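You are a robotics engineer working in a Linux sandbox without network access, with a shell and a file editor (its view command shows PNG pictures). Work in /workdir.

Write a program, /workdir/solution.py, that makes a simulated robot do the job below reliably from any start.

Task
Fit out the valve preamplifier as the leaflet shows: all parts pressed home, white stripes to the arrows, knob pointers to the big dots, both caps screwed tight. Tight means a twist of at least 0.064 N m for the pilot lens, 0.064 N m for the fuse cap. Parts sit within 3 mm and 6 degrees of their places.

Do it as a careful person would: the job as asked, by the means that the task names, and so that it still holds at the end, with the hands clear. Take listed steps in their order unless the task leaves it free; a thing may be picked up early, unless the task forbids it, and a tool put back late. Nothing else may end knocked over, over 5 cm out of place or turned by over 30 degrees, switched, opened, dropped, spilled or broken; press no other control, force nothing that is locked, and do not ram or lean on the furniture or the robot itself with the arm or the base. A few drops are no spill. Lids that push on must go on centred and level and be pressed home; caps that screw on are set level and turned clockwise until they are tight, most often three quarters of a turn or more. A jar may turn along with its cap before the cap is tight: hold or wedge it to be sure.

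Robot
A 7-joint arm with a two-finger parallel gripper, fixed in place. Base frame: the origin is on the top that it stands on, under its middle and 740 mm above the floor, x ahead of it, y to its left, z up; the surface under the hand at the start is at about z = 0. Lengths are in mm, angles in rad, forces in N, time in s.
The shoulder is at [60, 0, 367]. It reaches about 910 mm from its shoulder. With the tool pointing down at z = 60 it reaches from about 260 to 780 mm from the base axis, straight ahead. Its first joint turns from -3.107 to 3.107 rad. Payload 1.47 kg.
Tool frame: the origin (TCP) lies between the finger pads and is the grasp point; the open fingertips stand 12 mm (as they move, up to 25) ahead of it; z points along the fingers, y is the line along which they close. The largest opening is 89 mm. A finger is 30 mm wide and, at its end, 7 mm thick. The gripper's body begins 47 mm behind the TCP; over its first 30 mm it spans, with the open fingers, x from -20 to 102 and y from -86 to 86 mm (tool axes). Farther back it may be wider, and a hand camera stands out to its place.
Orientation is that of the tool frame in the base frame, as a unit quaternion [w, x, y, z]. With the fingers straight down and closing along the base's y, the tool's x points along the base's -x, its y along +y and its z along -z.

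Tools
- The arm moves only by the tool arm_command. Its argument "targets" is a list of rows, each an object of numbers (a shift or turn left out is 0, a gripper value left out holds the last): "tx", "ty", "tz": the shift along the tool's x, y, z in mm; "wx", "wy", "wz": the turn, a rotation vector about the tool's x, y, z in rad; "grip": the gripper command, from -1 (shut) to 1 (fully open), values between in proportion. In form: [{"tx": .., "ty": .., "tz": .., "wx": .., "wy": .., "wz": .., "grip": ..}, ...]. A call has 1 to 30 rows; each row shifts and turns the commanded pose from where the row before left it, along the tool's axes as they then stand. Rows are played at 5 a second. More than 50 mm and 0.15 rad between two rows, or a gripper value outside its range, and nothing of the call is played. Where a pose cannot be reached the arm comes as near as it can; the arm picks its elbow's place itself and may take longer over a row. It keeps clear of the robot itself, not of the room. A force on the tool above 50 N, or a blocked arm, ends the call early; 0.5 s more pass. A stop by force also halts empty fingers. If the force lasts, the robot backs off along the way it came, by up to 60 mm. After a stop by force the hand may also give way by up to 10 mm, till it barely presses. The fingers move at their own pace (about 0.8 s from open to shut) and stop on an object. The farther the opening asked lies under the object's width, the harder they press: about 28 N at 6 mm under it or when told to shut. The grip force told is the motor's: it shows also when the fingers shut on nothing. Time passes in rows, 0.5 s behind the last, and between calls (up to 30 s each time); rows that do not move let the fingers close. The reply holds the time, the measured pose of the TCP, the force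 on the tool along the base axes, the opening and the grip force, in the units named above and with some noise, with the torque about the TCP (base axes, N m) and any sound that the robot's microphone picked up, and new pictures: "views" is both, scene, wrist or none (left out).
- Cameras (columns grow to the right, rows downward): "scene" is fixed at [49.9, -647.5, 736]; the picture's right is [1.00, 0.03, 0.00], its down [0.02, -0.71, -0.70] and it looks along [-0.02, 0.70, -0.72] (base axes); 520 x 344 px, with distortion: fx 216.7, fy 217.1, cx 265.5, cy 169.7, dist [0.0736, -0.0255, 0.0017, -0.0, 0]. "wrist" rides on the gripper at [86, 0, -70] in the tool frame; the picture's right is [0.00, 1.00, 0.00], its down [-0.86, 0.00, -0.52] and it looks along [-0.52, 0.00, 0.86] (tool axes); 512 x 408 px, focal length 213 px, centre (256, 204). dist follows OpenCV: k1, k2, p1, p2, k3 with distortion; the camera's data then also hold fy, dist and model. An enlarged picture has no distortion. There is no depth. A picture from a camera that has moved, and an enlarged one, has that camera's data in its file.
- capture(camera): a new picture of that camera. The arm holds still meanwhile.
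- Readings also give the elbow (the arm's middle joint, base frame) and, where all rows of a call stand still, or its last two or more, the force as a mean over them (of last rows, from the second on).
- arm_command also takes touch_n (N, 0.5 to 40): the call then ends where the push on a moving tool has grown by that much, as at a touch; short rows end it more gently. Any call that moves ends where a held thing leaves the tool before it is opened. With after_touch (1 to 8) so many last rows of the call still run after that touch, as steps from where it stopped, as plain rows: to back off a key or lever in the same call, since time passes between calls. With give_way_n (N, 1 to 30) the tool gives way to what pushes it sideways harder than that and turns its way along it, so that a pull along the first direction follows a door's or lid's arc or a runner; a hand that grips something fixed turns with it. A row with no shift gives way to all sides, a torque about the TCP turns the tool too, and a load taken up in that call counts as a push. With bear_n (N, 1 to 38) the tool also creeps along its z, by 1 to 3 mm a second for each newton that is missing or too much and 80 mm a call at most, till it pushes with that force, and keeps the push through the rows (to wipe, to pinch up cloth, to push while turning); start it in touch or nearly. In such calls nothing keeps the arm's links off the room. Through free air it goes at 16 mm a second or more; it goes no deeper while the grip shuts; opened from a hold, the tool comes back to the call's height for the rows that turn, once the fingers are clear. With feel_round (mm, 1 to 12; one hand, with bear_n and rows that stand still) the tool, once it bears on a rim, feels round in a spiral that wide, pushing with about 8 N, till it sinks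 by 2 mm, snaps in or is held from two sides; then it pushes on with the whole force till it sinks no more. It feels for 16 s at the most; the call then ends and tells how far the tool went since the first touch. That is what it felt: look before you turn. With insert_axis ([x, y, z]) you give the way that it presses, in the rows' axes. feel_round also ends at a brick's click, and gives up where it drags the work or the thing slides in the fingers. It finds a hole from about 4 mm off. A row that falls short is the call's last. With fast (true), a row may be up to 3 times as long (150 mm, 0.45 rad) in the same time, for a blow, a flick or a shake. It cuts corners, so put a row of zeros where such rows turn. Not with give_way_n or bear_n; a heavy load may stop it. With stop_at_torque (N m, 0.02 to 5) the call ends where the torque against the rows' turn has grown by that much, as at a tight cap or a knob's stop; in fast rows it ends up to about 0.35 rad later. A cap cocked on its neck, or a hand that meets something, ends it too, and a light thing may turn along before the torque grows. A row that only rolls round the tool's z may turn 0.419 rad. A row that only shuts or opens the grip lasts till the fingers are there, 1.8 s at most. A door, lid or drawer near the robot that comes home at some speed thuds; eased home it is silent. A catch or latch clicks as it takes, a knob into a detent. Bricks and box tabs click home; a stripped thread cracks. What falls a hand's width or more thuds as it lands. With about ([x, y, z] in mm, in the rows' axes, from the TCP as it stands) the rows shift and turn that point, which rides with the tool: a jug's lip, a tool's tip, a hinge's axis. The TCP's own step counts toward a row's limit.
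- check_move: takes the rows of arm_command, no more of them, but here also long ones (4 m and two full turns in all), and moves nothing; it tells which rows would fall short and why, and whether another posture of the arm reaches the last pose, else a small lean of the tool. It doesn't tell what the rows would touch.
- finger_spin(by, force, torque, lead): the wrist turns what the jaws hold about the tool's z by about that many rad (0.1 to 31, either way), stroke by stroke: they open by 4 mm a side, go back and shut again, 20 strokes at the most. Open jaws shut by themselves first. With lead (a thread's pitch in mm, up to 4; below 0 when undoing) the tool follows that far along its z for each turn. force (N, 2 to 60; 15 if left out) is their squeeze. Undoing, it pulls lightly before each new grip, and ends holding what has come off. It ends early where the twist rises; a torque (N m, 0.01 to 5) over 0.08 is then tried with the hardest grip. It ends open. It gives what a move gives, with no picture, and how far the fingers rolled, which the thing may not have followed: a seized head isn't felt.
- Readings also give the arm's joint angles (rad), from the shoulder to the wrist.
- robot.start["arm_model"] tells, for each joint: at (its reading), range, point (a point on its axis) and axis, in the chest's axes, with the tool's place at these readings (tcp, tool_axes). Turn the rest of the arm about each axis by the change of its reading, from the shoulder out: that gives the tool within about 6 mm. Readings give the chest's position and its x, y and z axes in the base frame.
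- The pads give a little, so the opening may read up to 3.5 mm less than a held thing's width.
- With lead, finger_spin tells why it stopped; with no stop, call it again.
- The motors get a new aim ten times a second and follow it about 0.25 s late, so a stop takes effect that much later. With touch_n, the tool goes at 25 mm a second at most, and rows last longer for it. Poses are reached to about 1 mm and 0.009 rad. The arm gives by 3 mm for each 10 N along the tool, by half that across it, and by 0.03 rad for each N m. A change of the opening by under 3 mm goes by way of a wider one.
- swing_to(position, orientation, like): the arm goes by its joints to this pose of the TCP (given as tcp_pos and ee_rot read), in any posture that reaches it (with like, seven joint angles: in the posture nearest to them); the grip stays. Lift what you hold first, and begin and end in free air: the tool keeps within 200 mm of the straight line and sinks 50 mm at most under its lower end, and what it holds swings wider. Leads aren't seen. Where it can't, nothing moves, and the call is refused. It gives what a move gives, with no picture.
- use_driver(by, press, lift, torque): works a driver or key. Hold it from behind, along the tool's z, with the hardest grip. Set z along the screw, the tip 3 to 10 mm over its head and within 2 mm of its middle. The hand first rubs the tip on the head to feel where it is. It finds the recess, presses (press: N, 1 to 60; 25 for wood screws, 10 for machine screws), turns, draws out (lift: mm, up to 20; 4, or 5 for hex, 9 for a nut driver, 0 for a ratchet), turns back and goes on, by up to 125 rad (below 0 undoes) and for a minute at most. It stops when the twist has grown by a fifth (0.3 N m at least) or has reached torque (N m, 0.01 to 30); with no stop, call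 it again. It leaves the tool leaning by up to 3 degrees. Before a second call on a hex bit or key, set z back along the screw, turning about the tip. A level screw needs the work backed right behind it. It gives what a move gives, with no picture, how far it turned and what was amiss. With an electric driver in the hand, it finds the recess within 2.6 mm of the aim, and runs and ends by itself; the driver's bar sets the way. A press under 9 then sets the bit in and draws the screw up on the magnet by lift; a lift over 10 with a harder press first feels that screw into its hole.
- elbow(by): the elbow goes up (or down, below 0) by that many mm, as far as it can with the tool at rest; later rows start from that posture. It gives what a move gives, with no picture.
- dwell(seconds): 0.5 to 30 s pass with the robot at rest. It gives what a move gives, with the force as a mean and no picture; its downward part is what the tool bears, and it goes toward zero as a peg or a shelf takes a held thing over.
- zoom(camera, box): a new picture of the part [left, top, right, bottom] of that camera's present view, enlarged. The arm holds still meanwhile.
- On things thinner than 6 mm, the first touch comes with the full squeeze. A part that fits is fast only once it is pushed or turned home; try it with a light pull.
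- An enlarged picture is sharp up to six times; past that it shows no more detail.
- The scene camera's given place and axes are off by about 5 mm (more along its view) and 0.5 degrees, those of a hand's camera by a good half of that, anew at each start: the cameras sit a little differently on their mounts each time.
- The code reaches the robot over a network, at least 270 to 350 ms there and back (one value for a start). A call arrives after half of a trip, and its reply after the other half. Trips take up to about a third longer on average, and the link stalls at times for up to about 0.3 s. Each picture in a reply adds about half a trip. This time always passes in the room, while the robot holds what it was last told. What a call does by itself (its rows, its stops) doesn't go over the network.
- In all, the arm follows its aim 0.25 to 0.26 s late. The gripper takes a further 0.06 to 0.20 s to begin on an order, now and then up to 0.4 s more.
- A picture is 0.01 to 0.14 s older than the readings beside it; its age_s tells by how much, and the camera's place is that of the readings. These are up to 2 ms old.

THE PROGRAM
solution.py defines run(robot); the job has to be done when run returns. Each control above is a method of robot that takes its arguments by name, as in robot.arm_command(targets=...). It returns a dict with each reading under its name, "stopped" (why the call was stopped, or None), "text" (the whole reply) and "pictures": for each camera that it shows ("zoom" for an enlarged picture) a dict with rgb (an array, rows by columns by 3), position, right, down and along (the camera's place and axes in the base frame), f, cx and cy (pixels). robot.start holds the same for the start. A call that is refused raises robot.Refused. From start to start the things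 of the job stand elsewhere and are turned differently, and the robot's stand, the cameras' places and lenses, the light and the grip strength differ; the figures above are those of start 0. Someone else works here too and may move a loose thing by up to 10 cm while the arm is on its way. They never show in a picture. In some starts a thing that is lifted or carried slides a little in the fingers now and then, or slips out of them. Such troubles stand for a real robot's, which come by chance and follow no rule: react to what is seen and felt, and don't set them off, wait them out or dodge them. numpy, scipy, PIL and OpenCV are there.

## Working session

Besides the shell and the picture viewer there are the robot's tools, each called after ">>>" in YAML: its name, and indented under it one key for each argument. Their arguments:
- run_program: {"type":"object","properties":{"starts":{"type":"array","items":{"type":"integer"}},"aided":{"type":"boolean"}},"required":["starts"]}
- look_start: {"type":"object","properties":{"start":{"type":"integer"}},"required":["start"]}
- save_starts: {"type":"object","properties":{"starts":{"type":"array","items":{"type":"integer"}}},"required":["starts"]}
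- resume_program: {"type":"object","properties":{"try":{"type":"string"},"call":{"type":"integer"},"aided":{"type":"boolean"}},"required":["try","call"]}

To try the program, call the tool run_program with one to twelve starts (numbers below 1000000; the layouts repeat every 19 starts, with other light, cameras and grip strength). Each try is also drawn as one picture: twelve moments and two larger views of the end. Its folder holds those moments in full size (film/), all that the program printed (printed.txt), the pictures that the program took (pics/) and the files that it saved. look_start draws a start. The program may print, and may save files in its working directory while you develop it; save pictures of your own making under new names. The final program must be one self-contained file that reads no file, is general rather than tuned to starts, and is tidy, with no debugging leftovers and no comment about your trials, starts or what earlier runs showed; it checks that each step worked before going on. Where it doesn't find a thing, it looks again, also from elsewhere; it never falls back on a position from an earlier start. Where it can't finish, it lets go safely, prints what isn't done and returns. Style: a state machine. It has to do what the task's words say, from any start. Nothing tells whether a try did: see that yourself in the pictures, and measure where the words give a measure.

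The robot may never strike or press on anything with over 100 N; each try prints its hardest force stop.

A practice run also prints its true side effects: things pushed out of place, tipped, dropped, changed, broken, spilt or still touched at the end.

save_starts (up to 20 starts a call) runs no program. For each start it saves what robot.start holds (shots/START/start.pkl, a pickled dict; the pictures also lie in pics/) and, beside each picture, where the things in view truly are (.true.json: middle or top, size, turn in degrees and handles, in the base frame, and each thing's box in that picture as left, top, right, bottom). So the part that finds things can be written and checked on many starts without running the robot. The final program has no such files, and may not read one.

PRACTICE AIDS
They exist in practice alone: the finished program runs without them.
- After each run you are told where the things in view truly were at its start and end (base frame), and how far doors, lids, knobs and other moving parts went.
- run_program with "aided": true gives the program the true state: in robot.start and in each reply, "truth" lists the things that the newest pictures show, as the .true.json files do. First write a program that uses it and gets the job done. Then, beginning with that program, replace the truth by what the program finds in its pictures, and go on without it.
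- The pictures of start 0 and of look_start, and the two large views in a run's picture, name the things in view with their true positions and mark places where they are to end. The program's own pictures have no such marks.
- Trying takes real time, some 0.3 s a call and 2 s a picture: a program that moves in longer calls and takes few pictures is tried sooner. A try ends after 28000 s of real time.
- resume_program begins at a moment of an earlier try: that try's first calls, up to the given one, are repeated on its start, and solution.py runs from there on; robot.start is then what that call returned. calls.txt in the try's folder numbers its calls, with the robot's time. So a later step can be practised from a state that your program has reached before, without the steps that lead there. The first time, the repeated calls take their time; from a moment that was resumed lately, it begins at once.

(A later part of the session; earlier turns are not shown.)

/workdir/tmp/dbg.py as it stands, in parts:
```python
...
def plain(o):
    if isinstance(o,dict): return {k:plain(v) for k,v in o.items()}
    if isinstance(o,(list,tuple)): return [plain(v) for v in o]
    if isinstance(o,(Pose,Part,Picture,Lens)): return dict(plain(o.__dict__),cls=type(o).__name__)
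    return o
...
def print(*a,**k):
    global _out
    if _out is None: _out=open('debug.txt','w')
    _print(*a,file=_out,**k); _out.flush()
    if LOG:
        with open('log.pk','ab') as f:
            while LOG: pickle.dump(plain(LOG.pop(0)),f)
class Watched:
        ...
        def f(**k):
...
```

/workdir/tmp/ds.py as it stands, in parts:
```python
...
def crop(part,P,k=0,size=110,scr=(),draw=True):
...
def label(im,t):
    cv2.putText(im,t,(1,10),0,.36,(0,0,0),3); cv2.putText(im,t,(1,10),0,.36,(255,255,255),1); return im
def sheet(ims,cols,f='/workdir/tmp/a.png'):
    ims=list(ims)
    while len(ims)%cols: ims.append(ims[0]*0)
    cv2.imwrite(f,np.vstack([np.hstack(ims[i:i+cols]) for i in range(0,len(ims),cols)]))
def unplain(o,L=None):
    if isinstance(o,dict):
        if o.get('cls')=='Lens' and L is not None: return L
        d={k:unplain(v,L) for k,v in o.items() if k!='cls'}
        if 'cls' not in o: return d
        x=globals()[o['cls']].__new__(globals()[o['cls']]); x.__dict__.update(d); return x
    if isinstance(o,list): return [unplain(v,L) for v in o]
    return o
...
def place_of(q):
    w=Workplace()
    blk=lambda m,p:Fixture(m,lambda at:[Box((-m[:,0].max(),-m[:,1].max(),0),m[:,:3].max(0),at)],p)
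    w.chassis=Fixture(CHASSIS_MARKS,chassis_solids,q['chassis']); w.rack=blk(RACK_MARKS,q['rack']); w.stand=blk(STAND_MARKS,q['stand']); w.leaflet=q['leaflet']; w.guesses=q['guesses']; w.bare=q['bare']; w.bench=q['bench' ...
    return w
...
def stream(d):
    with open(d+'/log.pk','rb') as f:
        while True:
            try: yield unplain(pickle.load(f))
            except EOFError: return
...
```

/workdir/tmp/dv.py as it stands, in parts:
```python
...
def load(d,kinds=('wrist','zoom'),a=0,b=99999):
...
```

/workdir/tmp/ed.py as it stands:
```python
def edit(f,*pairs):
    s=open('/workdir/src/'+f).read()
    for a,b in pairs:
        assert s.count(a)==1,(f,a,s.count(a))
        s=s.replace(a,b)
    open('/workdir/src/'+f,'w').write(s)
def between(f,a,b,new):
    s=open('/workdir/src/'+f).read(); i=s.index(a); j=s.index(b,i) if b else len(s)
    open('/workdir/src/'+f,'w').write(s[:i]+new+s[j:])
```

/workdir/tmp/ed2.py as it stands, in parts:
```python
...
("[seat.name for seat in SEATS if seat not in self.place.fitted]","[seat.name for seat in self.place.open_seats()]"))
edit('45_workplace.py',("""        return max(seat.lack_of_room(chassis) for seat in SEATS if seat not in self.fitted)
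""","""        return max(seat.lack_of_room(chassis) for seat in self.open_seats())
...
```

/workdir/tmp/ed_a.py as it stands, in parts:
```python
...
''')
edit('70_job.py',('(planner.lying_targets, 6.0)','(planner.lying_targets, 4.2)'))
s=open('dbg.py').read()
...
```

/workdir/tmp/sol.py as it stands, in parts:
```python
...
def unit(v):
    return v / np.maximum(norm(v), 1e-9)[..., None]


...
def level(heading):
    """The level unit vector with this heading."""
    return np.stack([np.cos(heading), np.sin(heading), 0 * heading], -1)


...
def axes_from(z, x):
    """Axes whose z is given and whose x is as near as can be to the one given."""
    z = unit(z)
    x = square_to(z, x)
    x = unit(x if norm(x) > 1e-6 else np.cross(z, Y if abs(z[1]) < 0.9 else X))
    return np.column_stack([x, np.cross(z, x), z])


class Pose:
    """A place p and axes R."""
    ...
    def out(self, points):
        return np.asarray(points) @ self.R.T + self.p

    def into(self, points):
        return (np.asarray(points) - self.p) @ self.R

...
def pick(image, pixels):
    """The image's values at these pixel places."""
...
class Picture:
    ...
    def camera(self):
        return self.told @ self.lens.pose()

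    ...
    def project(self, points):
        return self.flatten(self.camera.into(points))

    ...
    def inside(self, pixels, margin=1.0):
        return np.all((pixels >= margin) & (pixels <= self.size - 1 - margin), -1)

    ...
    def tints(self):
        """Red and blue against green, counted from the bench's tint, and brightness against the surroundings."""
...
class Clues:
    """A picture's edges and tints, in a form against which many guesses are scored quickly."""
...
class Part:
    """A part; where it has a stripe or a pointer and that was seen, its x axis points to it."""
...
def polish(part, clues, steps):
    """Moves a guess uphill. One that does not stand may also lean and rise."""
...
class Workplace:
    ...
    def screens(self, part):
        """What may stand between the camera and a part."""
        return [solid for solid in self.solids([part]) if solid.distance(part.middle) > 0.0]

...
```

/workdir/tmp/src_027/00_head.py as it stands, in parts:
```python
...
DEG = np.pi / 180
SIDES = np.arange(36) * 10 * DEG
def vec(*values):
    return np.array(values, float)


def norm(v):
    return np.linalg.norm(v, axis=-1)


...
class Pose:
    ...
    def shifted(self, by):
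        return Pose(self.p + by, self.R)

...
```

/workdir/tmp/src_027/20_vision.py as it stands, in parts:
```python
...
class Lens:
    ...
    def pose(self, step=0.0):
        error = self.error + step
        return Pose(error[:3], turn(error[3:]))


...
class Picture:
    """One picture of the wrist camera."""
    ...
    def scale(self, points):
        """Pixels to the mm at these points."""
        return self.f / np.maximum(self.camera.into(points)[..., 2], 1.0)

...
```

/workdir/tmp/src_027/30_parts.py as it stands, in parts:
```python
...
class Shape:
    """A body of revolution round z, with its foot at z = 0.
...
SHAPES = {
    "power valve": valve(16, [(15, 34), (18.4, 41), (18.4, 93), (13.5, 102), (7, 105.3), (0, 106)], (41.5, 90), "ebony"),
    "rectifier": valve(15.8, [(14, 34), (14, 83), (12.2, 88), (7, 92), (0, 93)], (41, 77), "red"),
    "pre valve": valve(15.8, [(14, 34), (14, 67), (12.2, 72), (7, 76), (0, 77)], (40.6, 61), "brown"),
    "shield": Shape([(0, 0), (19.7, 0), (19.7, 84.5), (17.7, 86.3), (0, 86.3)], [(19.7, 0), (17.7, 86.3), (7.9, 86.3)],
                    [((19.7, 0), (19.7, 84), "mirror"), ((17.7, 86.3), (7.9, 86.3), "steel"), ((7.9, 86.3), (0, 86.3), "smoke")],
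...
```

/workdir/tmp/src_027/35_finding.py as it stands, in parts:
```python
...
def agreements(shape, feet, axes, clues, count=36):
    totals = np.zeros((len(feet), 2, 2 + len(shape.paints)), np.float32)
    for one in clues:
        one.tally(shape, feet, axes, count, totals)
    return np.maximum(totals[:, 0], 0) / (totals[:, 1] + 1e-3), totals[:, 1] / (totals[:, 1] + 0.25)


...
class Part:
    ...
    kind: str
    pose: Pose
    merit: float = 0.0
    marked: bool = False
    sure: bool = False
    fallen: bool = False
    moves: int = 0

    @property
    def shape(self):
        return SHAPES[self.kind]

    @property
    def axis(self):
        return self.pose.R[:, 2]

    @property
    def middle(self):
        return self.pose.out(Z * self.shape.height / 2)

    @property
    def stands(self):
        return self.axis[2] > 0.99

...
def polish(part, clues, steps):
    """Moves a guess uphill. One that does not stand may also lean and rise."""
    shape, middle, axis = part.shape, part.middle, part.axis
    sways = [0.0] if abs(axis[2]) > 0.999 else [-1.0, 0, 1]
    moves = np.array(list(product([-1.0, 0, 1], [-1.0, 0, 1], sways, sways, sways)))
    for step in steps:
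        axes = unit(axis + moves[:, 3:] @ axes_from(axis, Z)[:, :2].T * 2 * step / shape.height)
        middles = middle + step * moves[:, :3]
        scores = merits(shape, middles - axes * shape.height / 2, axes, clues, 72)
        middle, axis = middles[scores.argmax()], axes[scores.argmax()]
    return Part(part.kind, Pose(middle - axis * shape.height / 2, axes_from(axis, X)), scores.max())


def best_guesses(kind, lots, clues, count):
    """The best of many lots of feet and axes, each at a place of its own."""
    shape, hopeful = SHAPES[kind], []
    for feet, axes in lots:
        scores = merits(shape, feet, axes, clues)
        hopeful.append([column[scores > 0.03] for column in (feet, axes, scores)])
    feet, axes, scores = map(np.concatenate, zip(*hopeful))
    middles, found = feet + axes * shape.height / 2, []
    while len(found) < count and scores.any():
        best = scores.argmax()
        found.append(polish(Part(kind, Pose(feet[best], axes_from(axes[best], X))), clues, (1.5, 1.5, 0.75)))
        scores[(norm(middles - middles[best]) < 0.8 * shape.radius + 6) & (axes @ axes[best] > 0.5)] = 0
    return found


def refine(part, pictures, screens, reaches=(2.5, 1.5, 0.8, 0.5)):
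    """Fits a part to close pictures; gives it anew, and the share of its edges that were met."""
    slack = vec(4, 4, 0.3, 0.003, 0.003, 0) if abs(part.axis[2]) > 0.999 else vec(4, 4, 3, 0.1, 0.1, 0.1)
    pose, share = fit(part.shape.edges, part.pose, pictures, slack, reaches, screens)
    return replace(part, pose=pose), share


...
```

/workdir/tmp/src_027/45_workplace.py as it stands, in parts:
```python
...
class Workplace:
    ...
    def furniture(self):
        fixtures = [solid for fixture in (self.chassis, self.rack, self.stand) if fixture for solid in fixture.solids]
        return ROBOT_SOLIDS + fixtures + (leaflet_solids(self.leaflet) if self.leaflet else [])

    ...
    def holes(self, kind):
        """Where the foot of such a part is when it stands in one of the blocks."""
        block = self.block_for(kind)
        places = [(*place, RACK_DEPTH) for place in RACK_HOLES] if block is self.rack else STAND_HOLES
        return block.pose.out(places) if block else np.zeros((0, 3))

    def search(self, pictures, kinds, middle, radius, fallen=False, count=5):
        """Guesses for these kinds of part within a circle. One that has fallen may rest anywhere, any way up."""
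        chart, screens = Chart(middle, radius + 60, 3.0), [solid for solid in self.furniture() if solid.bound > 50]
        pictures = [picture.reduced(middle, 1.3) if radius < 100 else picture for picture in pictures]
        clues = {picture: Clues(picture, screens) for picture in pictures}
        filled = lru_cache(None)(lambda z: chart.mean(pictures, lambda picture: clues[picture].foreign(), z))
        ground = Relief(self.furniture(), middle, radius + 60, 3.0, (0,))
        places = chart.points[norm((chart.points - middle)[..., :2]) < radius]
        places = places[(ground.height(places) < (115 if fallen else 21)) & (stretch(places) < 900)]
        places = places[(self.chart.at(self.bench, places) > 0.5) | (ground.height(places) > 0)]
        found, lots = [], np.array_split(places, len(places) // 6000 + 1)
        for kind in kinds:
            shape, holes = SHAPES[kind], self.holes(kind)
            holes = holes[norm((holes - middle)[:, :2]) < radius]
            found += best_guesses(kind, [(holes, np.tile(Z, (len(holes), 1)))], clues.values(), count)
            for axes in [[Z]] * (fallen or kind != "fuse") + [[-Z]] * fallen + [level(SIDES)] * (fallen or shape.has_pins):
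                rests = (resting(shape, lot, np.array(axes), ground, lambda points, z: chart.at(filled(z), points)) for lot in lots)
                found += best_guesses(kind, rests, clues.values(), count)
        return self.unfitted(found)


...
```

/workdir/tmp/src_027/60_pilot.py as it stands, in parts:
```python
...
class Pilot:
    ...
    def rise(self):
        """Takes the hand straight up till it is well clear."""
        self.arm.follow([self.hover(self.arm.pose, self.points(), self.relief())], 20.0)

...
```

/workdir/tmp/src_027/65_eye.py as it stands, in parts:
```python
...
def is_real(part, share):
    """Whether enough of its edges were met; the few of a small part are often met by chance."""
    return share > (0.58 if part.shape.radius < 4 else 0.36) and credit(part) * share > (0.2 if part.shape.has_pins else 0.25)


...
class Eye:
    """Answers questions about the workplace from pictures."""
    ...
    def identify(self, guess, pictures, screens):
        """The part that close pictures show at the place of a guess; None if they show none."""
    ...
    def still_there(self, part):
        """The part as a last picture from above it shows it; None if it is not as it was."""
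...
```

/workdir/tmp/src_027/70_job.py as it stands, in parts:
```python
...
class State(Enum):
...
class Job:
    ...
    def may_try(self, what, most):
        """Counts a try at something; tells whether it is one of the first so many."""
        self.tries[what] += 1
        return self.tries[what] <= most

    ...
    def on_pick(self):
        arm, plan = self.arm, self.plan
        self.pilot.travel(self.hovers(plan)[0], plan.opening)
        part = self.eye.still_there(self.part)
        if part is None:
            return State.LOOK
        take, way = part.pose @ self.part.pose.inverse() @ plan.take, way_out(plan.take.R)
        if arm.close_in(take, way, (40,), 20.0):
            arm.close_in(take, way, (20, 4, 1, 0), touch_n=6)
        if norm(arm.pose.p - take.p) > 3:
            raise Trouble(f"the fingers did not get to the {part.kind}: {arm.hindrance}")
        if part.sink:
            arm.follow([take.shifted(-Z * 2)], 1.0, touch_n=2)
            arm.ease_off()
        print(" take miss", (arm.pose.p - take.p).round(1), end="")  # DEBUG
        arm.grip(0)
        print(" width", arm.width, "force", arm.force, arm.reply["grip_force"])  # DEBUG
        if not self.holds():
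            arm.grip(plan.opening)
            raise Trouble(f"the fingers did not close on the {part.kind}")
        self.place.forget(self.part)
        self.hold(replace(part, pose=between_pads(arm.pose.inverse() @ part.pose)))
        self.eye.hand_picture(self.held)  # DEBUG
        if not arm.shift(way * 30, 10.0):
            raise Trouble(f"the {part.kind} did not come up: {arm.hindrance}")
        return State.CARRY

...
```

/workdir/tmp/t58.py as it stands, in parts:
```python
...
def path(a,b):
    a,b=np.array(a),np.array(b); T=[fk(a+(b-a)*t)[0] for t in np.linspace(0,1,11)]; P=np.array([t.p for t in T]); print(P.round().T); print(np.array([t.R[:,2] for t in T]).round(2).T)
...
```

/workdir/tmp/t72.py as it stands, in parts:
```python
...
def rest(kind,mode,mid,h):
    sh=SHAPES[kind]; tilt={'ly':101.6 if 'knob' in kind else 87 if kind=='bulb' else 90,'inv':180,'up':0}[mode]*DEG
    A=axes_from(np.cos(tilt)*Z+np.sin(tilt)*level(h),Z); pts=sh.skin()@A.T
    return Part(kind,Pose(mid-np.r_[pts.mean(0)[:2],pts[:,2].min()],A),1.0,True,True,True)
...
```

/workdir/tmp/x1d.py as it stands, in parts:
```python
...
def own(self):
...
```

```bash
cd /workdir; cat src/30_parts.py | sed -n 1,144p
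```

```text
# --------------------------------------------------------------------- parts

class Shape:
    """A body of revolution round z, with its foot at z = 0.

    outline lists (radius, height) from foot to top, creases the sharp rings, paints the stretches of
    surface (from, to, paint). waists are where the fingers may hold it (radius, from, to); mark is the
    course of its white line (from, to, width); core is what blocks the view where the outline is glass.
    A thin one can be taken lying only if the fingers sink to the ground, by so many mm more than they otherwise may.
    """

    def __init__(self, outline, creases, paints, waists, mark=None, core=None):
        self.outline = np.array(outline, float)
        self.creases, self.paints, self.waists, self.mark = creases, paints, waists, mark
        self.radius, self.height = self.outline.max(0)
        self.has_pins, self.sink = outline[0][1] > 0, 1.8 * (self.radius < 6)
        radii, heights = np.array(core or outline, float).T
        self.core = heights + 1e-4 * np.arange(len(heights)), radii
        self.stencils = {}

    def skin(self):
        """Points all over it."""
        outline = np.r_[[(0, 0), (9.7, 1), (9.7, 13.5)], self.outline[1:]] if self.has_pins else self.outline
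        rings = np.concatenate([np.linspace(a, b, int(norm(b - a) / 4) + 2) for a, b in zip(outline, outline[1:])])
        return (rings[:, :1, None] * level(np.arange(12) * np.pi / 6) + rings[:, 1:, None] * Z).reshape(-1, 3)

    def visible(self, points, eye):
        path = points[:, None] + np.geomspace(0.7, 110, 24)[:, None] * unit(eye - points)[:, None]
        return np.all(norm(path[..., :2]) > np.interp(path[..., 2], *self.core, left=0, right=0) - 0.35, 1)

    def edges(self, eye, spacing=1.6):
        """Points and tangents of the edges that show from this place."""
        off, side = norm(eye[:2]) + 1e-6, heading_of(eye)
        starts, ends = self.outline[:-1], self.outline[1:]
        normals = unit(ends - starts)[:, ::-1] * vec(1, -1)
        found = []

        def facing(normal, radius, height, angles):
            return normal[0] * (off * np.cos(angles) - radius) + normal[1] * (eye[2] - height) > 0

        def ring(radius, height, keep=None):
            angles = np.linspace(-np.pi, np.pi, int(2 * np.pi * radius / spacing) + 4, endpoint=False)
            angles = side + (angles if keep is None else angles[keep(angles)])
            found.append(np.c_[radius * level(angles) + height * Z, level(angles + np.pi / 2)])

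        for (radius, height), end, normal in zip(starts, ends, normals):
            cosine = (radius * normal[0] - normal[1] * (eye[2] - height)) / (normal[0] * off + 1e-9)
            if abs(cosine) < 1:
                count = int(norm(end - (radius, height)) / spacing * off / norm(eye - height * Z)) + 1
                line = (radius, height) + np.outer((np.arange(count) + 0.5) / count, end - (radius, height))
                for way in level(side + np.arccos(cosine) * vec(-1, 1)):
                    tangent = -normal[1] * way + normal[0] * Z
                    found.append(np.c_[np.outer(line[:, 0], way) + np.outer(line[:, 1], Z), np.tile(tangent, (count, 1))])
        for (radius, height), below, above in zip(starts[1:], normals, normals[1:]):
            if (radius, height) not in self.creases:
                ring(radius, height, lambda a: facing(below, radius, height, a) != facing(above, radius, height, a))
        for radius, height in self.creases:
            ring(radius, height)
        found = np.concatenate(found)
        found = found[self.visible(found[:, :3], eye)]
        return found[:, :3], found[:, 3:]

    def patches(self, eye, count):
        """For each paint, points on it that face this place; none where it does not show."""
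        shares, angles = (np.arange(160) * 0.618) % 1, np.linspace(0, 2 * np.pi, 160)
        found = []
        for start, end, _ in self.paints:
            way = np.subtract(end, start)
            radius, height = (start + np.outer(0.15 + 0.7 * shares, way)).T
            points = radius[:, None] * level(angles) + height[:, None] * Z
            normals = unit(way[1] * level(angles) - way[0] * Z)
            points = points[(np.sum(normals * unit(eye - points), 1) > 0.3) & self.visible(points, eye)]
            found.append(points[np.linspace(0, len(points) - 1, count).astype(int)] if len(points) > 12 else None)
        return found

    def halo(self, eye, count):
        """Points that show a little outside its outline."""
        rings = np.concatenate([circle(0, 0, height, radius + 0.1)[:, :3] for radius, height in self.outline])
        frame = Pose(Z * self.height / 2, axes_from(eye - Z * self.height / 2, Z))
        local, distance = frame.into(rings), norm(eye - frame.p)
        flat = local * (distance / (distance - local[:, 2:])) * vec(1, 1, 0)
        ways = level(np.linspace(0, 2 * np.pi, count, endpoint=False))
        return frame.out(flat[np.argmax(ways @ flat.T, 1)] + 5 * ways)

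    def stencil(self, slant, distance, count):
        """Edges, halo and paints in fixed numbers, as seen from this angle to the axis; and which paints show."""
        key = slant, distance, count
        if key not in self.stencils:
            eye = self.height / 2 * Z + distance * vec(np.sin(slant), 0, np.cos(slant))
            points, tangents = self.edges(eye)
            some = np.linspace(0, len(points) - 1, count).astype(int)
            patches = self.patches(eye, count // 6)
            shown = [k for k, patch in enumerate(patches) if patch is not None]
            points = np.concatenate([points[some] + 0.3 * tangents[some], points[some], self.halo(eye, count // 6)]
                                    + [patches[k] for k in shown])
            self.stencils[key] = np.c_[points, np.ones(len(points))].T.astype(np.float32), shown
        return self.stencils[key]


def valve(base, glass, micas, colour):
    foot, top = [(0, 13.5), (base, 13.5), (base, 34)], glass[-1][1]
    straight = [height for radius, height in glass if radius == max(glass)[0]]
    return Shape(foot + glass, foot[1:] + [(11.3, height) for height in micas],
                 [((base, 13.5), (base, 34), colour), ((11, micas[0]), (11, micas[1]), "smoke"), ((11.3, top - 8), (2, top - 2), "smoke")],
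                 [(max(glass)[0], *straight), (base, 13.5, 34)], ((base, 15), (base, 32.5), 4.2), foot + [(11, 34), (11, top - 8), (0, top - 2)])


def transformer(colour):
    return Shape([(0, 13.5), (16, 13.5), (16, 25), (17.4, 25), (17.4, 68.8), (16.2, 70), (0, 70)],
                 [(16, 13.5), (17.4, 25), (17, 69.6)],
                 [((17.4, 25), (17.4, 69), colour), ((16, 70), (0, 70), colour), ((16, 13.5), (16, 25), "black")],
                 [(17.4, 25, 68)], ((17.4, 28), (17.4, 66), 4.2))


def knob(colour, top):
    return Shape([(0, 0), (14.4, 0), (14.4, 1.2), (11, 2.8), (10.6, 19.5), (9.8, 20.3), (0, 20.3)],
                 [(14.4, 1.2), (10.2, 20)],
                 [((14.4, 1.3), (11, 2.9), colour), ((11, 3), (10.6, 19.5), colour), ((9.8, 20.3), (0, 20.3), top)],
                 [(11, 4, 19.5), (14.4, -2, 4)], ((9.2, 20.3), (3.5, 20.3), 2.0))


SHAPES = {
    "power valve": valve(16, [(15, 34), (18.4, 41), (18.4, 93), (13.5, 102), (7, 105.3), (0, 106)], (41.5, 90), "ebony"),
    "rectifier": valve(15.8, [(14, 34), (14, 83), (12.2, 88), (7, 92), (0, 93)], (41, 77), "red"),
    "pre valve": valve(15.8, [(14, 34), (14, 67), (12.2, 72), (7, 76), (0, 77)], (40.6, 61), "brown"),
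    "shield": Shape([(0, 0), (19.7, 0), (19.7, 84.5), (17.7, 86.3), (0, 86.3)], [(19.7, 0), (17.7, 86.3), (7.9, 86.3)],
                    [((19.7, 0), (19.7, 84), "mirror"), ((17.7, 86.3), (7.9, 86.3), "steel"), ((7.9, 86.3), (0, 86.3), "smoke")],
                    [(19.7, 20, 84)]),
    "input transformer": transformer("green"),
    "output transformer": transformer("blue"),
    "black knob": knob("black", "gloss"),
    "red knob": knob("red", "pink"),
    "bulb": Shape([(0, 0), (4.5, 0), (4.5, 13.5), (5.5, 19), (5.5, 23), (3.6, 26.8), (0, 28)], [(4.5, 0), (4.5, 13.5)],
                  [((4.5, 0), (4.5, 13.5), "brass"), ((5.3, 24), (1.5, 28.4), "cream")], [(5.5, 18, 24)]),
    "fuse": Shape([(0, 0), (3, 0), (3, 32), (0, 32)], [(3, 0), (3, 26), (3, 32)],
                  [((3, 12), (3, 32), "glass")], [(3, 14, 32)]),
    "lens": Shape([(0, 0), (12.6, 0), (12.6, 17.5), (12.2, 17.5), (12.2, 24), (10, 28.3), (5.5, 31.2), (0, 32)],
                  [(12.6, 0), (12.4, 17.5)],
                  [((12.6, 0), (12.6, 17), "mirror"), ((12.2, 18), (12.2, 24), "red"), ((11, 27.8), (3, 32.8), "red")], [(12.4, 2, 24)]),
    "fuse cap": Shape([(0, 0), (11.6, 0), (11.6, 22.8), (10.4, 24), (0, 24)], [(11.6, 0), (10.4, 24)],
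                      [((11.6, 0), (11.6, 22), "black"), ((10.4, 24), (0, 24), "gloss")], [(11.5, 2, 23)]),
}
```

```bash
cd /workdir; cd tmp; cat > e.py <<'E'
from ed import *
edit('70_job.py',('''        part = self.eye.still_there(self.part)
        if part is None:
            return State.LOOK
''','''        part = self.eye.still_there(self.part)
        if part is None and self.may_try(("doubt", *np.round(self.part.middle / 25)), 1):
            return State.LOOK
        part = part or self.part
'''))
edit('35_finding.py',('''    @property
    def sink(self):''','''    @property
    def freedoms(self):
        """Whether its height and slope, and whether its heading are in doubt. A thin part is taken to lie flat."""
        leans = abs(self.axis[2]) < 0.999
        return leans and not (self.shape.sink and abs(self.axis[2]) < 0.02), leans

    @property
    def sink(self):'''),
('''    """Moves a guess uphill. One that does not stand may also lean and rise."""
    shape, middle, axis = part.shape, part.middle, part.axis
    sways = [0.0] if abs(axis[2]) > 0.999 else [-1.0, 0, 1]
    moves = np.array(list(product([-1.0, 0, 1], [-1.0, 0, 1], sways, sways, sways)))
''','''    """Moves a guess uphill."""
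    shape, middle, axis = part.shape, part.middle, part.axis
    rises, sways = ([-1.0, 0, 1] if free else [0.0] for free in part.freedoms)
    moves = np.array(list(product([-1.0, 0, 1], [-1.0, 0, 1], rises, rises, sways)))
'''),
('''    slack = vec(4, 4, 0.3, 0.003, 0.003, 0) if abs(part.axis[2]) > 0.999 else vec(4, 4, 3, 0.1, 0.1, 0.1)
''','''    rises, sways = part.freedoms
    slack = vec(4, 4, 3, 0.1, 0.1, 0.1) if rises else vec(4, 4, 0.3, 0.003, 0.003, 0.1 * sways)
'''))
E
python3 e.py; cd ..; sh tmp/build.sh; grep -n "def axes_from" -A6 src/00_head.py; cat > tmp/t75.py <<'E'
from t72 import *
CASES={104:((92,-166,0),-15),106:((204,-63,0),None),95:((187,112,0),108),96:((182,133,0),-18),113:((421,42,54),-105),98:((284,-128,0),0),110:((308,-235,54),-121)}
def after_drop(s,kind):
    d=f'runs/027_start{s}'; T=open(d+'/texts.txt').read().split('\n')
    at=[l for l in open(d+'/debug.txt') if l.startswith('DROP '+kind+' [')][0]; p=np.array(re.findall(r'-?\d+',at),float)
    for l in T:
        m=re.match(r'(\d+) arm_command \S+ \[(\S+), (\S+), (\S+)\] \[.*?\] (\S+)',l)
        if m and norm(np.array(m.groups()[1:4],float)-p)<1.2 and float(m[5])>55: n=int(m[1]); break
    k=len([l for l in T if ' zoom ' in l and int(l.split()[0])<n])
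    N=sorted(int(os.path.basename(f).split('_')[0]) for f in glob.glob(d+'/pics/*_zoom.png'))
    return d,p,N,k
if __name__=='__main__':
  ims=[]
  for s,(m,yaw) in CASES.items():
    d,p,N,k=after_drop(s,'fuse'); L=next(e for e in stream(d) if e[0]=='world')[2]
    P=[Picture(q,L,88.8) for q in load(d,('zoom',),N[k],N[k+2])]; print(s,p,N[k],len(P),[round(q.scale(vec(*m)),2) for q in P])
    part=rest('fuse','ly',vec(*m)*vec(1,1,0),((yaw or 0)+90)*DEG); part.pose=part.pose.shifted(Z*m[2])
    ims+=[label(crop(part,[q],size=150,draw=False),str(s)) for q in P[:3]]
  sheet(ims,6)
E
OMP_NUM_THREADS=1 python3 tmp/t75.py
```

```text
75:def axes_from(z, x):
76-    """Axes whose z is given and whose x is as near as can be to the one given."""
77-    z = unit(z)
78-    x = square_to(z, x)
79-    x = unit(x if norm(x) > 1e-6 else np.cross(z, Y if abs(z[1]) < 0.9 else X))
80-    return np.column_stack([x, np.cross(z, x), z])
81-
104 [  58. -150.  304.] 257 3 [1.49, 1.73, 1.66]
106 [227.  78. 245.] 286 3 [0.68, 1.11, 0.74]
95 [251.  75. 304.] 256 3 [0.68, 0.64, 0.67]
96 [184. 247. 300.] 337 3 [0.62, 0.7, 0.68]
113 [432.  73. 246.] 281 3 [0.92, 0.9, 0.86]
98 [335.  26. 193.] 342 3 [0.62, 0.85, 0.53]
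110 [ 304. -213.  193.] 281 3 [0.93, 0.89, 0.9]
```

View /workdir/tmp/a.png

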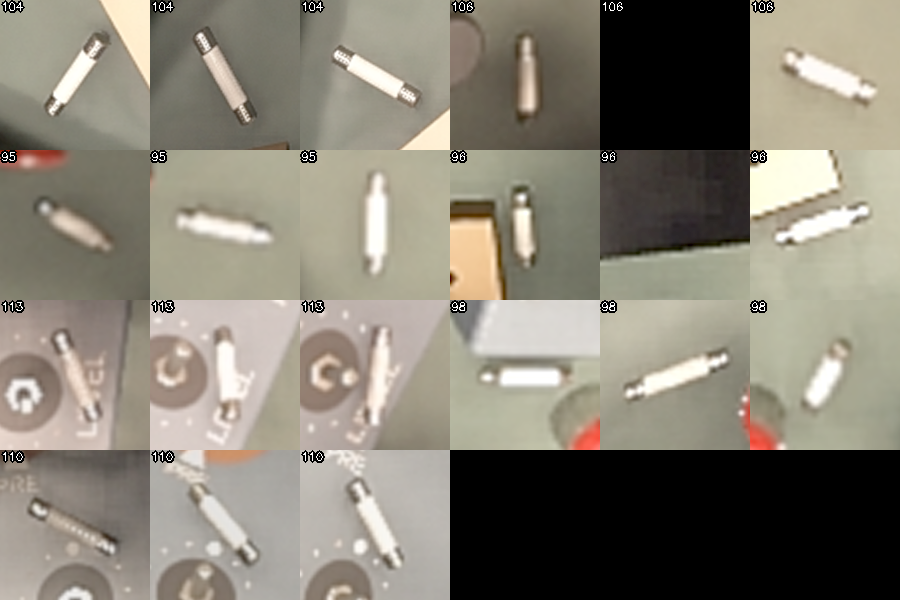

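```bash
cd /workdir; cat > tmp/t77.py <<'E'
from t75 import *
import sol
DATA=[]
for s,(m,yaw) in CASES.items():
    d,p,N,k=after_drop(s,'fuse'); W=next(e for e in stream(d) if e[0]=='world'); L=W[2]
    P=[Picture(q,L,88.8) for q in load(d,('zoom',),N[k],N[k+2])]
    best=None
    for y in ([yaw] if yaw is not None else range(0,180,15)):
      for add in (0,90):
        a=level((y+add)*DEG); part=Part('fuse',Pose(vec(*m)+Z*3-16*a,axes_from(a,Z)))
        part=polish(part,[Clues(q,[]) for q in P],(3,1.5,1.5,.75))
        if best is None or part.merit>best.merit: best=part
    part=best
    T=[np.median(pick(q.tints(),q.project(part.pose.out(np.outer(np.linspace(9,23,8),Z)))),0).round(2) for q in P if q.inside(q.project(part.middle),10)]
    print(s,part.middle,part.axis,'%.2f'%part.merit,*T)
    DATA.append((s,p,W[1],P,part))
pickle.dump(plain(DATA),open('tmp/fallen_fuse.pk','wb'))
S=[]
for d in glob.glob('runs/02[47]_start*'):
    for e in stream(d):
        if e[0]=='hover' and e[1].kind=='fuse' and e[1].stands:
            part=e[1]; S.append((d,part,e[2][:2]))
            print(d[5:],*[np.median(pick(q.tints(),q.project(part.pose.out(np.outer(np.linspace(15,23,8),Z)+3*unit(part.pose.into(q.camera.p)*vec(1,1,0))))),0).round(2) for q in e[2][:2]]); break
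pickle.dump(plain(S),open('tmp/standing_fuse.pk','wb'))
E
OMP_NUM_THREADS=1 python3 tmp/t77.py
```

```text
104 [  92.   -166.75    3.  ] [0.26 0.97 0.  ] 0.32 [-0.02  0.13  0.88] [0.11 0.03 1.04] [-0.02  0.11  0.83]
106 [203.25 -63.75   3.  ] [-0.97 -0.23  0.  ] 0.22 [0.1  0.05 0.36] [-0.06  0.21  0.59]
95 [187.75 111.25   3.  ] [-0.9  -0.44  0.  ] 0.24 [0.12 0.04 0.77] [0.05 0.1  0.52] [-0.02  0.19  0.68]
96 [182.75 137.5    3.  ] [0.17 0.98 0.  ] 0.14 [0.07 0.05 0.89] [ 0.17  0.27 -1.61] [0.   0.18 0.57]
113 [420.25  42.75  57.  ] [1.   0.02 0.  ] 0.13 [0.07 0.1  0.72] [-0.04  0.17  0.53] [0.03 0.12 0.43]
98 [ 284.75 -124.25    3.  ] [0.14 0.99 0.  ] 0.21 [0.   0.15 0.54] [0.   0.11 0.59] [0.01 0.15 0.62]
110 [ 308.   -234.25   57.  ] [ 0.88 -0.47  0.  ] 0.15 [0.1  0.09 0.25] [0.01 0.18 0.57] [0.02 0.16 0.54]
024_start73 [ 0.27 -0.07 -0.23] [ 0.26  0.01 -0.21]
027_start113 [ 0.39 -0.28 -0.71] [ 0.22  0.   -0.21]
027_start96 [ 0.38 -0.27  0.04] [0.09 0.02 0.56]
027_start107 [ 0.28 -0.2  -0.23] [ 0.36 -0.34 -0.6 ]
024_start70 [ 0.25 -0.09  0.09] [ 0.37 -0.3  -0.36]
024_start74 [ 0.14 -0.01 -0.  ] [ 0.38 -0.27 -0.75]
027_start103 [ 0.37 -0.29 -0.5 ] [ 0.23  0.06 -0.08]
027_start110 [ 0.29 -0.09 -0.47] [ 0.33 -0.2  -0.6 ]
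027_start101 [ 0.34 -0.26 -0.65] [ 0.29 -0.02 -0.34]
027_start104 [ 0.33 -0.22 -0.59] [ 0.37 -0.34 -0.82]
027_start106 [ 0.38 -0.27 -0.56] [ 0.2  -0.01  0.16]
024_start66 [ 0.15 -0.    0.06] [ 0.34 -0.28 -0.4 ]
027_start98 [ 0.35 -0.2  -0.52] [0.21 0.01 0.04]
024_start78 [ 0.38 -0.33 -0.81] [0.12 0.04 0.6 ]
024_start71 [ 0.21 -0.03  0.1 ] [ 0.4  -0.3  -0.76]
027_start95 [ 0.36 -0.23 -0.62] [ 0.19 -0.01  0.07]
```

```bash
cd /workdir; cd tmp; cat > e.py <<'E'
from ed import *
s=open('/workdir/src/30_parts.py').read()
s+='''LYING_FUSE = Shape(SHAPES["fuse"].outline, [(3, 0), (3, 6), (3, 26), (3, 32)], [((3, 6), (3, 26), "cream")], [(3, 14, 32)])


def shape_of(kind, axis):
    """A fuse shows its own colour only where it lies; in its block it takes on that of the wood."""
    return LYING_FUSE if kind == "fuse" and abs(axis[2]) < 0.5 else SHAPES[kind]
'''
open('/workdir/src/30_parts.py','w').write(s)
edit('35_finding.py',('''        return SHAPES[self.kind]
''','''        return shape_of(self.kind, self.axis)
'''),('''def best_guesses(kind, lots, clues, count):
    """The best of many lots of feet and axes, each at a place of its own."""
    shape, hopeful = SHAPES[kind], []
''','''def best_guesses(kind, shape, lots, clues, count):
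    """The best of many lots of feet and axes, each at a place of its own."""
    hopeful = []
'''))
edit('45_workplace.py',('''            shape, holes = SHAPES[kind], self.holes(kind)
''','''            holes = self.holes(kind)
'''),('''best_guesses(kind, [(holes,''','''best_guesses(kind, SHAPES[kind], [(holes,'''),
('''(fallen or shape.has_pins):
                rests =''','''(fallen or SHAPES[kind].has_pins):
                shape = shape_of(kind, axes[0])
                rests ='''),('''best_guesses(kind, rests,''','''best_guesses(kind, shape, rests,'''))
E
python3 e.py; cd ..; sh tmp/build.sh; cat > tmp/t78.py <<'E'
from ds import *
D=unplain(pickle.load(open('tmp/fallen_fuse.pk','rb')))
for s,p,W,P,true in D:
    w=place_of(W); t=time.time()
    F=sorted(w.search(P,['fuse'],vec(p[0],p[1],20),200,True),key=lambda f:-f.merit)
    print(s,'%.0fs'%(time.time()-t),true.middle.round(),[(('*' if norm(f.middle-true.middle)<7 else '')+('L' if abs(f.axis[2])<.5 else 'S'),f.middle.round().astype(int).tolist(),round(float(f.merit),2)) for f in F[:7]])
E
OMP_NUM_THREADS=1 python3 tmp/t78.py
```

```text
104 3s [  92. -167.    3.] [('*L', [92, -166, 3], 0.24), ('*L', [92, -166, 3], 0.24), ('S', [88, -179, 16], 0.22), ('S', [204, -19, 16], 0.2), ('S', [204, -19, 16], 0.19), ('*L', [90, -173, 3], 0.18), ('S', [176, -100, 16], 0.17)]
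106 5s [203. -64.   3.] [('S', [145, 144, 16], 0.19), ('S', [145, 144, 16], 0.19), ('S', [281, 138, 127], 0.18), ('S', [282, 138, 127], 0.17), ('*L', [203, -63, 3], 0.14), ('S', [212, -18, 16], 0.14), ('S', [212, -18, 16], 0.14)]
95 3s [188. 111.   3.] [('S', [350, -90, 16], 0.18), ('S', [351, -89, 16], 0.18), ('L', [285, 187, 114], 0.18), ('*L', [187, 113, 3], 0.17), ('*L', [188, 112, 3], 0.17), ('S', [347, -81, 16], 0.17), ('S', [369, -68, 16], 0.17)]
96 4s [183. 138.   3.] [('S', [365, 328, 127], 0.27), ('S', [361, 324, 127], 0.23), ('S', [338, 150, 16], 0.19), ('S', [339, 221, 16], 0.18), ('S', [336, 221, 16], 0.18), ('S', [158, 88, 16], 0.18), ('S', [338, 152, 16], 0.18)]
113 5s [420.  43.  57.] [('S', [494, -114, 16], 0.23), ('S', [494, -114, 16], 0.22), ('S', [234, 35, 16], 0.19), ('S', [492, -110, 16], 0.19), ('S', [234, 33, 28], 0.19), ('S', [520, -107, 16], 0.19), ('S', [494, -110, 16], 0.19)]
98 2s [ 285. -124.    3.] [('*L', [284, -128, 3], 0.17), ('*L', [284, -126, 3], 0.16), ('L', [502, -77, 58], 0.13), ('S', [322, -78, 16], 0.13), ('S', [317, -134, 16], 0.13), ('L', [329, -170, 58], 0.13), ('S', [317, -171, 16], 0.13)]
110 5s [ 308. -234.   57.] [('S', [125, -282, 16], 0.23), ('S', [124, -281, 16], 0.2), ('S', [142, -302, 16], 0.18), ('S', [138, -306, 16], 0.18), ('S', [142, -303, 16], 0.17), ('S', [389, -64, 16], 0.17), ('S', [138, -307, 16], 0.16)]
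```

```bash
cd /workdir; cd tmp; cat > e.py <<'E'
from ed import *
edit('45_workplace.py',('''            for axes in [[Z]] * (fallen or kind != "fuse") + [[-Z]] * fallen + [level(SIDES)] * (fallen or SHAPES[kind].has_pins):
''','''            for axes in [[Z]] * (kind != "fuse") + [[-Z]] * (fallen and not SHAPES[kind].sink) + [level(SIDES)] * (fallen or SHAPES[kind].has_pins):
'''))
E
python3 e.py; cd ..; sh tmp/build.sh; cat >> tmp/t78.py <<'E'
    cl=[Clues(q,[x for x in w.furniture() if x.bound>50]) for q in P]
    for f in [polish(true,cl,(1.5,.75))]+F[:1]: print('    ',f.middle.round(),'%.2f'%f.merit,*[a.round(2) for a in agreements(f.shape,f.pose.p[None],f.axis[None],cl,72)])
E
OMP_NUM_THREADS=1 python3 tmp/t78.py
```

```text
104 2s [  92. -167.    3.] [('*L', [92, -166, 3], 0.24), ('*L', [92, -166, 3], 0.24), ('*L', [90, -173, 3], 0.18), ('L', [59, -211, 15], 0.14), ('L', [185, -116, 58], 0.13), ('S', [62, -199, 16], 0.11)]
     [  92. -167.    3.] 0.24 [[0.41 0.95 0.45]] [[0.92 0.92 0.92]]
     [  92. -166.    3.] 0.24 [[0.41 0.92 0.47]] [[0.92 0.92 0.92]]
106 4s [203. -64.   3.] [('*L', [203, -63, 3], 0.14), ('L', [160, 264, 58], 0.12), ('L', [280, 134, 58], 0.11), ('L', [163, 264, 58], 0.11), ('L', [260, 136, 58], 0.1)]
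     [203. -64.   3.] 0.14 [[0.26 0.91 0.44]] [[0.9 0.9 0.9]]
     [203. -63.   3.] 0.14 [[0.26 0.9  0.42]] [[0.9 0.9 0.9]]
95 3s [188. 111.   3.] [('L', [285, 187, 114], 0.18), ('*L', [187, 113, 3], 0.17), ('*L', [188, 112, 3], 0.17), ('L', [286, 186, 114], 0.16), ('L', [307, 168, 114], 0.14)]
     [188. 113.   3.] 0.17 [[0.26 0.93 0.6 ]] [[0.92 0.92 0.92]]
     [285. 187. 114.] 0.18 [[0.39 0.73 0.34]] [[0.89 0.82 0.89]]
96 4s [183. 138.   3.] [('L', [-6, 218, 107], 0.17), ('L', [-15, 216, 107], 0.17), ('L', [-8, 217, 107], 0.17), ('L', [177, 407, 58], 0.16), ('L', [15, 218, 107], 0.16)]
     [182. 135.   3.] 0.13 [[0.22 0.89 0.55]] [[0.89 0.89 0.89]]
     [ -6. 218. 107.] 0.17 [[0.41 0.45 0.52]] [[0.8  0.73 0.8 ]]
113 5s [420.  43.  57.] [('L', [239, 72, 15], 0.13), ('L', [245, 74, 15], 0.13), ('L', [254, 40, 15], 0.12), ('L', [251, 76, 15], 0.12), ('L', [246, 39, 15], 0.12)]
     [420.  43.  57.] 0.12 [[0.25 0.35 0.58]] [[0.92 0.9  0.92]]
     [239.  72.  15.] 0.13 [[0.32 0.74 0.22]] [[0.92 0.91 0.92]]
98 2s [ 285. -124.    3.] [('*L', [284, -128, 3], 0.17), ('*L', [284, -126, 3], 0.16), ('L', [502, -77, 58], 0.13), ('L', [329, -170, 58], 0.13), ('L', [499, -77, 58], 0.12)]
     [ 285. -127.    3.] 0.16 [[0.27 0.85 0.52]] [[0.92 0.92 0.92]]
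     [ 284. -128.    3.] 0.17 [[0.28 0.87 0.56]] [[0.92 0.92 0.92]]
110 4s [ 308. -234.   57.] [('L', [268, -122, 15], 0.14), ('L', [250, -132, 15], 0.11), ('L', [232, -302, 58], 0.11), ('L', [499, -179, 58], 0.1), ('L', [484, -179, 58], 0.09)]
     [ 308. -235.   57.] 0.11 [[0.27 0.07 0.53]] [[0.92 0.9  0.92]]
     [ 268. -122.   15.] 0.14 [[0.29 0.61 0.37]] [[0.92 0.92 0.92]]
```

```bash
cd /workdir; cd tmp; cat > e.py <<'E'
from ed import *
edit('65_eye.py',('share > (0.58 if part.shape.radius < 4 else 0.36)','share > (0.5 if part.shape.radius < 4 else 0.36)'))
E
python3 e.py; cd ..; sh tmp/mk.sh tmp/dbg.py; python3 tmp/lint.py tmp/sol.py | head; cat > tmp/t79.py <<'E'
from ds import *
import sol
sol.LOG=[]; sol.TRUTH=[None]; sol.off_truth=lambda p:''
class P: pass
for d in ['runs/027_start95','runs/027_start96','runs/027_start104','runs/027_start113','runs/027_start98']:
    W=None;n=0
    for e in stream(d):
        if e[0]=='world': w=place_of(e[1])
        if e[0] in('nothing','hover') and e[1].kind in('fuse','bulb') and not e[1].stands and n<7:
            n+=1
            g=e[1]; a=unit(g.axis*vec(1,1,0)); m=g.middle.copy(); m[2]=min([3,58,15,23],key=lambda z:abs(z-m[2]))+(2.5 if g.kind=='bulb' else 0)
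            g=replace(g,pose=Pose(m-a*g.shape.height/2,axes_from(a,Z)),fallen=True)
            p=P(); p.place=w; p.arm=None; eye=Eye(p)
            print(d[-3:],e[0],end=''); r=eye.identify(g,e[2][:2],w.screens(g)); print('    ->',r and (r.kind,r.middle.round(1),r.axis.round(2)))
E
OMP_NUM_THREADS=1 python3 tmp/t79.py | cut -c1-220
```

```text
unused local tip in finger_solids
unused local gap in finger_solids
unused local wrist in arm_room
unused local forearm in arm_room
unused local aside in arm_room
unused local sloping in leaflet_solids
unused local ends in find_leaflet
unused local screens in search
unused local corner in fingertip_places
unused local pose in takes
t95 nothing identify bulb [398.  39.   6.] 0.12: [('fuse', '0.15', '0.23')]
    -> None
t95 nothing identify fuse [285. 187.  58.] 0.29: [('fuse', '0.12', '0.37'), ('power valve', '0.13', '0.18'), ('shield', '0.19', '0.26'), ('bulb', '0.11', '0.30')]
    -> None
t95 nothing identify fuse [315. 160.  58.] 0.25: [('fuse', '0.12', '0.43')]
    -> None
t95 nothing identify fuse [201.  12.  15.] 0.25: [('fuse', '0.09', '0.16'), ('fuse', '0.08', '0.28'), ('fuse', '0.08', '0.28')]
    -> None
t95 nothing identify bulb [342.  92.   6.] 0.10: [('fuse', '0.08', '0.11')]
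    -> None
t95 nothing identify bulb [482. 243.  60.] 0.10: [('fuse', '0.09', '0.27'), ('red knob', '0.15', '0.19')]
    -> None
t95 nothing identify bulb [628. 236.  26.] 0.08: []
    -> None
t96 nothing identify bulb [477. 569.  26.] 0.11: [('shield', '0.15', '0.14')]
    -> None
t96 nothing identify fuse [172. 340.   3.] 0.23: [('fuse', '0.15', '0.28'), ('fuse', '0.12', '0.84'), ('fuse', '0.11', '0.84'), ('fuse', '0.11', '0.89')]
    -> ('fuse', array([177.5, 341.3,   3. ]), array([-0.,  1.,  0.]))
t96 nothing identify fuse [174. 514.   3.] 0.17: [('power valve', '0.12', '0.16'), ('fuse', '0.08', '0.34')]
    -> None
t96 nothing identify fuse [161. 607.  23.] 0.27: []
    -> None
t96 nothing identify bulb [348. 589.  26.] 0.11: [('shield', '0.20', '0.15'), ('power valve', '0.10', '0.17'), ('fuse', '0.08', '0.21')]
    -> None
t96 nothing identify fuse [365. 328.  58.] 0.28: [('power valve', '0.14', '0.27'), ('fuse', '0.11', '0.26'), ('power valve', '0.11', '0.20')]
    -> None
t96 nothing identify fuse [-12. 220.   3.] 0.26: []
    -> None
104 nothing identify bulb [ 925. -121.    6.] 0.18: [('fuse', '0.13', '0.22'), ('bulb', '0.16', '0.26'), ('bulb', '0.15', '0.30'), ('bulb', '0.14', '0.33'), ('bulb', '0.12', '0.20')]
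    -> None
104 nothing identify bulb [ 926. -158.    6.] 0.18: [('fuse', '0.12', '0.25'), ('bulb', '0.14', '0.37'), ('bulb', '0.13', '0.27'), ('bulb', '0.11', '0.22')]
    -> None
104 nothing identify fuse [ 201. -290.   58.] 0.33: [('shield', '0.23', '0.28'), ('fuse', '0.10', '0.25')]
    -> None
104 nothing identify fuse [  81. -209.   15.] 0.26: []
    -> None
104 nothing identify fuse [  56. -213.   15.] 0.26: []
    -> None
104 hover identify bulb [ 294. -183.   60.] 0.21: [('bulb', '0.19', '0.48'), ('bulb', '0.19', '0.49'), ('bulb', '0.19', '0.48'), ('bulb', '0.18', '0.48'), ('fuse', '0.09', '0.39')]
    -> ('bulb', array([ 294.4, -182.8,   60.5]), array([-0.66, -0.75, -0.  ]))
104 hover identify bulb [ -96. -473.    6.] 0.30: [('bulb', '0.30', '0.72'), ('bulb', '0.29', '0.70'), ('bulb', '0.28', '0.68'), ('bulb', '0.28', '0.72'), ('fuse', '0.09', '0.35')]
    -> ('bulb', array([ -96.1, -472.8,    5.5]), array([-0.64,  0.76,  0.  ]))
113 nothing identify fuse [250.  39.  15.] 0.32: []
    -> None
113 nothing identify fuse [240.  74.  15.] 0.31: [('fuse', '0.10', '0.12'), ('shield', '0.16', '0.07')]
    -> None
113 nothing identify fuse [589.  99.  58.] 0.29: [('fuse', '0.08', '0.28')]
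    -> None
113 nothing identify fuse [238.  34.  23.] 0.17: [('shield', '0.17', '0.17')]
    -> None
113 nothing identify fuse [566. 134.  58.] 0.23: [('shield', '0.17', '0.30'), ('fuse', '0.09', '0.33'), ('fuse', '0.09', '0.34'), ('fuse', '0.08', '0.24')]
    -> None
113 nothing identify fuse [510. 247.   3.] 0.25: [('fuse', '0.10', '0.07'), ('lens', '0.18', '0.35'), ('fuse', '0.08', '0.00')]
    -> None
113 nothing identify fuse [538. 219.   3.] 0.24: [('shield', '0.20', '0.33'), ('fuse', '0.10', '0.17'), ('fuse', '0.09', '0.54'), ('fuse', '0.09', '0.55')]
    -> None
t98 hover identify bulb [529.  11.   6.] 0.37: [('bulb', '0.36', '0.62'), ('bulb', '0.36', '0.62'), ('bulb', '0.34', '0.60'), ('bulb', '0.25', '0.53'), ('fuse', '0.13', '0.36')]
    -> ('bulb', array([528.8,  10.9,   5.5]), array([-0.16, -0.99,  0.  ]))
t98 hover identify bulb [ -16. -444.    6.] 0.37: [('bulb', '0.34', '0.59'), ('bulb', '0.33', '0.59'), ('bulb', '0.33', '0.59'), ('bulb', '0.32', '0.57'), ('fuse', '0.08', '0.40')]
    -> ('bulb', array([ -15.6, -443.9,    5.5]), array([-0.78,  0.63,  0.  ]))
t98 nothing identify fuse [266. 213.   3.] 0.25: []
    -> None
t98 nothing identify fuse [296.  33.  15.] 0.24: [('fuse', '0.11', '0.23')]
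    -> None
t98 nothing identify fuse [280.  15.  15.] 0.23: [('fuse', '0.10', '0.22'), ('shield', '0.15', '0.09')]
    -> None
t98 nothing identify fuse [ 284. -128.    3.] 0.29: [('fuse', '0.16', '0.52'), ('fuse', '0.15', '0.51'), ('fuse', '0.13', '0.48'), ('fuse', '0.12', '0.23'), ('lens', '0.15', '0.27')]
    -> ('fuse', array([ 283.9, -128.3,    3. ]), array([ 0.,  1., -0.]))
t98 hover identify fuse [ 285. -129.    3.] 0.25: [('fuse', '0.14', '0.48'), ('fuse', '0.13', '0.38'), ('fuse', '0.13', '0.30'), ('fuse', '0.09', '0.46'), ('shield', '0.15', '0.12')]
    -> None
```

```bash
cd /workdir; sed -i 's/share > (0.5 if part.shape.radius < 4 else 0.36)/share > (0.44 if part.shape.radius < 4 else 0.36)/' src/65_eye.py; sh tmp/mk.sh tmp/dbg.py; python3 -c "import ast;ast.parse(open('solution.py').read())"; grep -c DROP solution.py
```

```text
0
```

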